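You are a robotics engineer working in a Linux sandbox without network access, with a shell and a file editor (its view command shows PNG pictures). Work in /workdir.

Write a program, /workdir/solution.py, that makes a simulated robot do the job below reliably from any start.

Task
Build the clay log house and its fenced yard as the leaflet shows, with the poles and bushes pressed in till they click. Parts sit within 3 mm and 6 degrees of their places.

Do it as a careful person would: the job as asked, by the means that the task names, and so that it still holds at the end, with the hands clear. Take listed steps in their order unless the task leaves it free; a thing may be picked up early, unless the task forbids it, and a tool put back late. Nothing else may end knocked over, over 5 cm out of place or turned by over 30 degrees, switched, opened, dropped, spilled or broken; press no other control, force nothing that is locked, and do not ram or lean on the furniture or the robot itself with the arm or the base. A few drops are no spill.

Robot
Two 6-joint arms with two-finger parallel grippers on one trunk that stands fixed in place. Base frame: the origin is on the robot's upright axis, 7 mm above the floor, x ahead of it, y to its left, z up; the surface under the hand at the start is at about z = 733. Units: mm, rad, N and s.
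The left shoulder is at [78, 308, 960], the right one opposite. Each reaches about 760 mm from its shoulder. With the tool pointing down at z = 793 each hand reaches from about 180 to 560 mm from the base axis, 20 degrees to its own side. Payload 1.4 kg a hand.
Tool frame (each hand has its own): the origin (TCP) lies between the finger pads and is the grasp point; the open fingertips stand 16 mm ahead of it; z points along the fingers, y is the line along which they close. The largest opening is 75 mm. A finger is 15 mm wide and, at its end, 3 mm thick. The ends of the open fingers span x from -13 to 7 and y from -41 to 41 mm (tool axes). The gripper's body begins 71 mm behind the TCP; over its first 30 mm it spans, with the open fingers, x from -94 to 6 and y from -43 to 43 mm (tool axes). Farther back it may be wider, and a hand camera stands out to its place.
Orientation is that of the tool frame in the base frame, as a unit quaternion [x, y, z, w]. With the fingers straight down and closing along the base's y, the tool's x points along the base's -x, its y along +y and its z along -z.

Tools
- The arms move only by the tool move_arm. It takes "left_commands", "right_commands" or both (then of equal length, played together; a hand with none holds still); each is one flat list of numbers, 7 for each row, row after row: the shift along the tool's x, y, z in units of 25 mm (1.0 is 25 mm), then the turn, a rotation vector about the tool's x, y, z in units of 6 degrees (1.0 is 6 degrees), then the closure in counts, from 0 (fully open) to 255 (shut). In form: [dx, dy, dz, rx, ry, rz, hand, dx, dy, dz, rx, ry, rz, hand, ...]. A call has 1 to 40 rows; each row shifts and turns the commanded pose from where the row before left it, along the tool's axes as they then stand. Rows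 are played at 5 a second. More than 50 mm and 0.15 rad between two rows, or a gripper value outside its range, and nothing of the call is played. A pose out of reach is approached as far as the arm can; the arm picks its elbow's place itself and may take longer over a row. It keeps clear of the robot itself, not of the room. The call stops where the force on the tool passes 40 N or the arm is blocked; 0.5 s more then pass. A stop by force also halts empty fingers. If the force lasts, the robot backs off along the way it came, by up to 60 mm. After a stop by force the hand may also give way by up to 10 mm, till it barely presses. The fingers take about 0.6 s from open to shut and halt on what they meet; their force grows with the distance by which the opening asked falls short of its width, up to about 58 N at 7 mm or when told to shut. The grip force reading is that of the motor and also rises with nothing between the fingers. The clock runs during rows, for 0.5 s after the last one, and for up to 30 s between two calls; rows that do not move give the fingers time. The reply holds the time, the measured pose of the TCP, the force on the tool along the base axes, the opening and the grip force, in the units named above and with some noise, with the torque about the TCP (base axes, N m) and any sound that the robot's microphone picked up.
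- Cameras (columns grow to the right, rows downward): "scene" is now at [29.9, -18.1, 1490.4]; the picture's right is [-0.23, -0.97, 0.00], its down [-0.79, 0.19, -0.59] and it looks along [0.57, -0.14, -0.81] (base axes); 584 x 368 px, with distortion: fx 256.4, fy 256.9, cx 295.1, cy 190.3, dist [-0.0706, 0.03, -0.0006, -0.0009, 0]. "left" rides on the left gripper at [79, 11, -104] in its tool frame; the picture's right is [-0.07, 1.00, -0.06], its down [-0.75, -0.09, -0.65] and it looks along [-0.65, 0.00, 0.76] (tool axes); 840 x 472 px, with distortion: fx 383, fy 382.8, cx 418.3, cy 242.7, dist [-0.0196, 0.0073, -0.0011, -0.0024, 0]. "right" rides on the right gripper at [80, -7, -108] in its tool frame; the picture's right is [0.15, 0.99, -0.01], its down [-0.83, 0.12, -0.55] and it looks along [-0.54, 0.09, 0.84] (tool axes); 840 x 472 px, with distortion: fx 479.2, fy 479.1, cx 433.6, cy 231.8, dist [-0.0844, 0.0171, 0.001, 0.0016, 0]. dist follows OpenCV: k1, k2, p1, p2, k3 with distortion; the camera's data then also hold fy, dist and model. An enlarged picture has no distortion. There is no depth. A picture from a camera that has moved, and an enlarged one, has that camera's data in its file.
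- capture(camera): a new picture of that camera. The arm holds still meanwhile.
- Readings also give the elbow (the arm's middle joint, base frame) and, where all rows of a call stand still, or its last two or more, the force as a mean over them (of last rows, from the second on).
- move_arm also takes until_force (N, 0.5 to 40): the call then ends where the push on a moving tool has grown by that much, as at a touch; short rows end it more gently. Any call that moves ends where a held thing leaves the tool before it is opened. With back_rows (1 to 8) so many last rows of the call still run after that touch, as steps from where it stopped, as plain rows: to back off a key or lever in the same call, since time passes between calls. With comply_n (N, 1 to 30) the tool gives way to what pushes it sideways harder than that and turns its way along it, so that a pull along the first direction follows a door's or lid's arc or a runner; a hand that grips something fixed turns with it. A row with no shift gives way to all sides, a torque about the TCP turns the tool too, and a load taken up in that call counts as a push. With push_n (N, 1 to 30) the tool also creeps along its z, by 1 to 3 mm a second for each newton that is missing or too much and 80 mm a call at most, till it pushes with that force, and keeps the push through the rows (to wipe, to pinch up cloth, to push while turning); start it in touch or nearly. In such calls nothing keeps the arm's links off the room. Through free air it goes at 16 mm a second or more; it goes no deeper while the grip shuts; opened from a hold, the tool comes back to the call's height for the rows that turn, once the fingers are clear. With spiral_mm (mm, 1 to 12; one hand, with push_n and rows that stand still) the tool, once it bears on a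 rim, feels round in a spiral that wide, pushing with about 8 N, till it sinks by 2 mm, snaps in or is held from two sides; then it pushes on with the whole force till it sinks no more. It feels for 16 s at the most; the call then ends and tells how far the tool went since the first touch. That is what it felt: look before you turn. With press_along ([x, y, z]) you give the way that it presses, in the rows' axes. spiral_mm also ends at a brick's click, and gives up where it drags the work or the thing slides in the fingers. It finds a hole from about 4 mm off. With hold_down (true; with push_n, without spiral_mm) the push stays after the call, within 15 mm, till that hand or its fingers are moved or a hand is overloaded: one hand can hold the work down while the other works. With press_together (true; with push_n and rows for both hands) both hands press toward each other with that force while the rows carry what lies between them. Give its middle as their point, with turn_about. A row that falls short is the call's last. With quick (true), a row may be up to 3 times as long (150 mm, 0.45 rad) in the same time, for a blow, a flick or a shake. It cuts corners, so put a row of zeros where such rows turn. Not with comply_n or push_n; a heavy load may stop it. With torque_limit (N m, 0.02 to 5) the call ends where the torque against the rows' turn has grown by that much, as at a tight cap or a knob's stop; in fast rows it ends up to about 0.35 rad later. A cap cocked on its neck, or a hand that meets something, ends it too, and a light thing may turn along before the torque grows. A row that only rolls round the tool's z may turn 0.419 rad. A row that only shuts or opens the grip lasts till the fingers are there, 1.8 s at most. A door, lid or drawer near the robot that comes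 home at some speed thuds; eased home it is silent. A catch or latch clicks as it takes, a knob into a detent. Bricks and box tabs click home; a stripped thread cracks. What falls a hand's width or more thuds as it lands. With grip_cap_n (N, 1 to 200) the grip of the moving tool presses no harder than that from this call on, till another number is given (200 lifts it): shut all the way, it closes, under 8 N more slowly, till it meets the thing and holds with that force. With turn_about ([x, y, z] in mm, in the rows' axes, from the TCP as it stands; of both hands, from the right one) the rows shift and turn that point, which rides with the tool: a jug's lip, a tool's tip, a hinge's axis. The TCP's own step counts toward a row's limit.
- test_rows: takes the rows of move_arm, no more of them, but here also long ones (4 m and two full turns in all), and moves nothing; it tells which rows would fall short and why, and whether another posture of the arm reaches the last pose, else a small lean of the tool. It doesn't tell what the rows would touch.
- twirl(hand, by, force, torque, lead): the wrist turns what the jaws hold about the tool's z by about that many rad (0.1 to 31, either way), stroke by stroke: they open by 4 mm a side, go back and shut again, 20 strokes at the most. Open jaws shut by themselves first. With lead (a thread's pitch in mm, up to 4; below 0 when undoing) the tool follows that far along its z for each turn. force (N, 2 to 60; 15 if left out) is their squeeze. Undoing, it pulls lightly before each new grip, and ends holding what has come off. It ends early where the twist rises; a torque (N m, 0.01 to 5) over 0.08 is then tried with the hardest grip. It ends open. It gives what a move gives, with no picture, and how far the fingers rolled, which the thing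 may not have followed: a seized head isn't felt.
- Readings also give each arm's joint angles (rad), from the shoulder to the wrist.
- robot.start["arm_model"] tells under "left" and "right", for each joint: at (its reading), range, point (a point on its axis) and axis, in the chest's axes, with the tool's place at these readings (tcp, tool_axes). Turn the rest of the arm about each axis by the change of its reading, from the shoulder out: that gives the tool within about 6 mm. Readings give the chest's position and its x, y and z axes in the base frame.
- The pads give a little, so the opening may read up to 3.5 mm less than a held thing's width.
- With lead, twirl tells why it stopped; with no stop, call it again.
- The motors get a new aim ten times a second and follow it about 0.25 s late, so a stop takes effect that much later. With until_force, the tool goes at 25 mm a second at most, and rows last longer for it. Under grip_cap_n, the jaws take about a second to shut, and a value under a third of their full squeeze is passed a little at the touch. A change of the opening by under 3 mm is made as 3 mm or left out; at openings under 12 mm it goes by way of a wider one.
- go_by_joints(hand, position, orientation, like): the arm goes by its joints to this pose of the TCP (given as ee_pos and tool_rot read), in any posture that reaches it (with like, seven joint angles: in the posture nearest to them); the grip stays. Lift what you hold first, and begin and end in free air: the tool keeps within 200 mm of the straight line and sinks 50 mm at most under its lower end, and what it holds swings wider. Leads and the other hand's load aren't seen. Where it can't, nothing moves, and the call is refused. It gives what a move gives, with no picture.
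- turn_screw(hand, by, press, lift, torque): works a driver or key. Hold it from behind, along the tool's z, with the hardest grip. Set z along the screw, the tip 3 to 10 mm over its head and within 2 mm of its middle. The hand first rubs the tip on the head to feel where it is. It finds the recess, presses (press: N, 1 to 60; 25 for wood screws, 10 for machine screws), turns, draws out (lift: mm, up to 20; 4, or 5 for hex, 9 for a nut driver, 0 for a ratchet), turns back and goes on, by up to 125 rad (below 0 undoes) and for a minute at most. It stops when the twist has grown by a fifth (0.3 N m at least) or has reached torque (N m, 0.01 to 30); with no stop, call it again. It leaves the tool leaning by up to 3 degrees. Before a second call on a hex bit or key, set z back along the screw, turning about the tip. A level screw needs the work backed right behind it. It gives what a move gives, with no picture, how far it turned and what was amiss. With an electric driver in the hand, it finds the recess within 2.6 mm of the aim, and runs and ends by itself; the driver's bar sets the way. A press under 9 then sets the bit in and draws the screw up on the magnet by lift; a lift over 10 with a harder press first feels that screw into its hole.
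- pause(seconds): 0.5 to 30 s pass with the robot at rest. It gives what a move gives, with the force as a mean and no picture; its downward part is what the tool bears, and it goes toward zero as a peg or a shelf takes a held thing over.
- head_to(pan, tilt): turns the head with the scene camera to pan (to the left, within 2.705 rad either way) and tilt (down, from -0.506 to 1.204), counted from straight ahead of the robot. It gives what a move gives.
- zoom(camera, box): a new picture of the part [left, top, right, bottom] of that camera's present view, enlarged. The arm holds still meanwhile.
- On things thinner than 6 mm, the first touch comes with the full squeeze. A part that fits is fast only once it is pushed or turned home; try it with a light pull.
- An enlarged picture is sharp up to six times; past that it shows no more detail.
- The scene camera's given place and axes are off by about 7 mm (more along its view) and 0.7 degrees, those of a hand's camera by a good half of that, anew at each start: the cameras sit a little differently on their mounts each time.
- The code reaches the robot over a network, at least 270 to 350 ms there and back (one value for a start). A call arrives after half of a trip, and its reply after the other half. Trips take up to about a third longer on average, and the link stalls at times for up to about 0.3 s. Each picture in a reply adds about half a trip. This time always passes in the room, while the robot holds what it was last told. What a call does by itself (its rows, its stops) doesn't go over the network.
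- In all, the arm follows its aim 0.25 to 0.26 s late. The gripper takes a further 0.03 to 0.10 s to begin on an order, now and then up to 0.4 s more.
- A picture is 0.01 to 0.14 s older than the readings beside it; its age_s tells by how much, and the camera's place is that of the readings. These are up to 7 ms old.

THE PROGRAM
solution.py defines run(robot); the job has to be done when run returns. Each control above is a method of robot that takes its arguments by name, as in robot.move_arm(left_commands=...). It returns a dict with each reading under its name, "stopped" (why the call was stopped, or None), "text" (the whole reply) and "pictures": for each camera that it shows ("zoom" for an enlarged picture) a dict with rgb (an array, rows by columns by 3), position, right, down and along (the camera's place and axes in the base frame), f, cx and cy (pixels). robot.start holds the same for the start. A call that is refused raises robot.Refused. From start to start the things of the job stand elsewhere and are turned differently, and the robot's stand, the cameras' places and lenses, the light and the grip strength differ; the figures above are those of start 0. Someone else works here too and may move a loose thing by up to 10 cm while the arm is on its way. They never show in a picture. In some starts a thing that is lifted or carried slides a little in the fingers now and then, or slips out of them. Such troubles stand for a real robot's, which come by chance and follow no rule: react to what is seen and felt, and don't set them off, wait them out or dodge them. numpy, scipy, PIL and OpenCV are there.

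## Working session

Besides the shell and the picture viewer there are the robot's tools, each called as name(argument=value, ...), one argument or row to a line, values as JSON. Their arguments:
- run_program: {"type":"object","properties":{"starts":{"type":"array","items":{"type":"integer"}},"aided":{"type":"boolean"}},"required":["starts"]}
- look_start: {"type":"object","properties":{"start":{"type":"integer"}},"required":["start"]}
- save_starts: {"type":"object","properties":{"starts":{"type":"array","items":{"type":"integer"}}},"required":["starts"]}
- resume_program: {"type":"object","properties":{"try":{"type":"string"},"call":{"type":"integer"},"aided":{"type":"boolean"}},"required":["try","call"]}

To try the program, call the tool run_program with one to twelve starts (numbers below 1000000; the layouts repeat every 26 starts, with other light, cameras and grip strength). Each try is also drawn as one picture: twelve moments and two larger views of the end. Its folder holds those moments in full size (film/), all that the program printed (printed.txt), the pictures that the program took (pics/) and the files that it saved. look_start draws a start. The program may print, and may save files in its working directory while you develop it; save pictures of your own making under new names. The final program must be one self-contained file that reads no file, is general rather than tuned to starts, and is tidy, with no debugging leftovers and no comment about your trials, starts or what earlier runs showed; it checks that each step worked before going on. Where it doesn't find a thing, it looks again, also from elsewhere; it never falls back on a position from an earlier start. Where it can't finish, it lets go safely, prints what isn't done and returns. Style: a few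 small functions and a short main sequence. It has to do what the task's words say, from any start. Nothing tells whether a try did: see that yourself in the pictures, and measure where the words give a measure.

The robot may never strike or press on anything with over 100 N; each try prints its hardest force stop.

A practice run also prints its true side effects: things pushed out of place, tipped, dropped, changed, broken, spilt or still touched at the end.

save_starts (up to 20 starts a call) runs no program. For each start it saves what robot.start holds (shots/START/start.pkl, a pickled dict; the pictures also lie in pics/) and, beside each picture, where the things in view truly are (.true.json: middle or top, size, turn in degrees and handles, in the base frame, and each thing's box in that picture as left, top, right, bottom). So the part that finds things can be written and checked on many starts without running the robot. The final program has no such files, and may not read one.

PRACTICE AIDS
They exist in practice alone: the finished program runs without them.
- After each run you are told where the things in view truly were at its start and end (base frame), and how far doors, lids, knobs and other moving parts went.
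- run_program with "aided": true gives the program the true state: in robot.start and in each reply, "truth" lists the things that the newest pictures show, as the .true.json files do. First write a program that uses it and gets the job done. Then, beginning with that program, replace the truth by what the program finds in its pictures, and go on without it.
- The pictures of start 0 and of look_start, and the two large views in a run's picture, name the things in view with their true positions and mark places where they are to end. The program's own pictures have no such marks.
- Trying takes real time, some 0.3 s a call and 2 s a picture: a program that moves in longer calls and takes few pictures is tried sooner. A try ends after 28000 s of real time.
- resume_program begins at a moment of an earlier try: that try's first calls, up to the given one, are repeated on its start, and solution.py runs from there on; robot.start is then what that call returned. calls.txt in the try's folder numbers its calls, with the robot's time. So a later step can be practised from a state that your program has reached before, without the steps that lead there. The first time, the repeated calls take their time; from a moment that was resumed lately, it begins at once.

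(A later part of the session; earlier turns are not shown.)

resume_program(
  try="031_start1",
  call=738,
  aided=true,
)

```text
start 1: the program ran to its end; ended at 1187 s after 98 calls; force stops 0; side effects: none; picture: runs/032_start1/film.png
truly, at the start (base frame, mm): log house lawn middle [525.0, 14.0, 784.0], turned -92.0 degrees; lower side wall middle [490.0, 249.0, 768.0], turned -84.0 degrees; lower side wall middle [477.0, 384.0, 768.0], turned -84.0 degrees; doorway wall middle [420.0, 370.0, 768.0], turned 95.0 degrees; plain end wall middle [433.0, 243.0, 768.0], turned 96.0 degrees; window wall middle [375.0, 237.0, 763.0], turned -84.0 degrees; window wall middle [361.0, 372.0, 763.0], turned 96.0 degrees; log gable middle [535.0, 390.0, 782.0], turned 96.0 degrees; log gable middle [548.0, 254.0, 782.0], turned 96.0 degrees; plank door middle [540.0, -409.0, 767.0], turned 95.0 degrees; ridge beam middle [460.0, -409.0, 763.0], turned -118.0 degrees; roof half middle [575.0, -225.0, 790.0], turned 86.0 degrees; roof half middle [635.0, -370.0, 783.0], turned 157.0 degrees; long fence middle [523.0, -217.0, 770.0], turned 95.0 degrees; long fence middle [532.0, -321.0, 770.0], turned 95.0 degrees; short fence middle [467.0, -204.0, 770.0], turned 95.0 degrees
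truly, at the end (base frame, mm): log house lawn middle [408.0, -27.0, 784.0], turned -79.0 degrees; lower side wall middle [453.0, -60.0, 781.0], turned 11.0 degrees; lower side wall middle [436.0, 22.0, 781.0], turned 11.0 degrees; doorway wall middle [412.0, -26.0, 781.0], turned 101.0 degrees; plain end wall middle [477.0, -13.0, 781.0], turned 101.0 degrees; window wall middle [453.0, -61.0, 812.0], turned 11.0 degrees; log gable middle [413.0, -25.0, 830.0], turned 102.0 degrees; plank door middle [413.0, -26.0, 772.0], turned -79.0 degrees; ridge beam middle [447.0, -18.0, 860.0], turned -169.0 degrees; roof half middle [470.0, -14.0, 851.0], turned 101.0 degrees; roof half middle [419.0, -24.0, 851.0], turned -79.0 degrees; long fence middle [412.0, -109.0, 775.0], turned 11.0 degrees; long fence middle [380.0, 51.0, 775.0], turned 11.0 degrees; short fence middle [332.0, -85.0, 775.0], turned 101.0 degrees; short fence middle [315.0, -1.0, 775.0], turned -79.0 degrees; corner pole middle [506.0, -91.0, 789.0], turned 118.0 degrees
real s 200 cpu 13
```

```bash
cd /workdir && grep -v "  lawn " runs/032_start1/dbg.txt | cut -c1-170; python3 - <<'E'
import cv2,numpy as np,glob
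ims=[cv2.imread(f)[::-1,::-1][:,:1680] for f in sorted(glob.glob('runs/032_start1/o*.jpg'))[-4::3]]
cv2.imwrite('v/a.png',(255*(np.vstack(ims)/255)**.7).astype(np.uint8))
E
```

```text
ckpt 738
ckpt 738
[738 0s] ===== beam
[743 1055s] located #1 beam 0.68 [-6.7  2.5 -3.4  0.   0.3  0.4] 0.49 0.71 0.71 0.71 true[ 5.6 -3.3  2.1] yaw 0 tilt 15/3
[746 1060s] gripped [-0.8 -0.  -0.6 -0.2  0.1  0.1] 8.9
[747 1062s] fetched beam right 4.4
[751 1066s] located #2 beam 0.7 [ 1.2  0.1 -0.2  0.  -0.   0.2] 0.71 0.71 0.71 0.71 true[ 0.   0.4 -0.8] yaw 0 tilt 13/1
[753 1070s]  trim [ 1.3  0.  -2.9  0.5  0.2  0.1]
[755 1074s]  landed [ 1.5  0.7 -4.1  0.2 -0.3 -0.2] [0.1, -0.1, 0.5]
[756 1075s]  pushed 5 [ 1.1  1.1 -0.1  0.1 -0.2 -0.1] [-2.1, -1.7, 3.8] []
[761 1080s] located #3 beam 0.65 [ 1.9 -0.4  0.7  0.   0.4 -0.2] 0.66 0.66 0.66 0.66 true[-0.1  0.8 -0.8] yaw 0 tilt 15/0
ckpt 761
[761 1080s] ===== roof half
[766 1087s] located #4 roof half 0.38 [-10.1   2.7   1.   -1.4   2.2  -1.2] 0.19 0.36 0.41 0.38 true[ 7.1 -5.7 -2.7] yaw -1 tilt 0/2
[769 1093s] gripped [-1.6  1.1 -1.   0.2  0.2  0.2] 11.1
[770 1095s] fetched roof half right 0.06
[776 1102s] located #5 roof half 0.49 [-1.4  0.4 -3.3  0.2  1.6 -0.2] 0.49 0.49 0.49 0.49 true[-0.1 -1.1 -0.3] yaw 1 tilt 2/1
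[778 1106s]  trim [ 1.7  0.7 -0.5  0.6 -0.2  0.4]
[780 1109s]  landed [-0.4  0.2 -6.2  0.  -0.   0.4] [4.7, 3.0, 4.2]
[781 1111s]  pushed 5 [ 1.  -0.7 -2.3  0.2 -0.2  0.4] [-3.0, -2.1, 2.7] []
[786 1115s] located #6 roof half 0.51 [ 0.3  0.5 -1.  -0.  -1.4  0. ] 0.51 0.51 0.52 0.52 true[ 0.1 -0.2 -0.1] yaw -0 tilt 0/1
ckpt 786
[786 1115s] ===== roof half
[792 1124s] located #7 roof half 0.42 [-3.5 -4.4 -1.2 -1.   0.5  0.7] 0.38 0.43 0.42 0.42 true[1.5 4.1 0.2] yaw -1 tilt 0/3
[795 1129s] gripped [-1.   0.8  1.1 -0.   0.1  0.2] 11.1
[796 1131s] fetched roof half right 0.57
[804 1140s] located #8 roof half 0.41 [-0.   2.1 -4.3  0.9  0.  -0.2] 0.38 0.43 0.43 0.43 true[-0.5  1.8  0.5] yaw 1 tilt 1/2
[806 1143s] located #9 roof half 0.41 [-0.4  2.3 -3.9  0.8 -0.1 -0.3] 0.41 0.43 0.43 0.41 0.43 true[-0.   1.5  0.2] yaw 1 tilt 1/2
[808 1147s]  trim [ 2.9  2.5  8.3  0.9 -0.9  0.3]
[810 1150s]  landed [-0.3  0.4 -6.5 -0.2  0.4  0.1] [3.8, 3.0, 1.7]
[811 1152s]  pushed 5 [-1.3  1.  -2.8 -0.   0.1  0.1] [-1.9, -1.8, 4.6] []
[818 1160s] located #10 roof half 0.45 [-1.1 -1.  -0.2 -1.8 -0.2  0.4] 0.46 0.47 0.47 0.46 true[ 0.4  1.  -0.9] yaw -0 tilt 0/2
ckpt 818
[818 1160s] ===== back [('yard rack', array([ 68., -25.,   0.,   0.,   0.,   2.]))]
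[830 1179s] hauled [76.6  4.7] [77.1  4.8  1.4  0.1 -0.4 -0.2] [-2.4, -0.2, 0.9]
[836 1186s]  rack 0.8075883 [-7.1 -2.5  0.   0.   0.  -0.5]
[836 1186s] ===== back []
```

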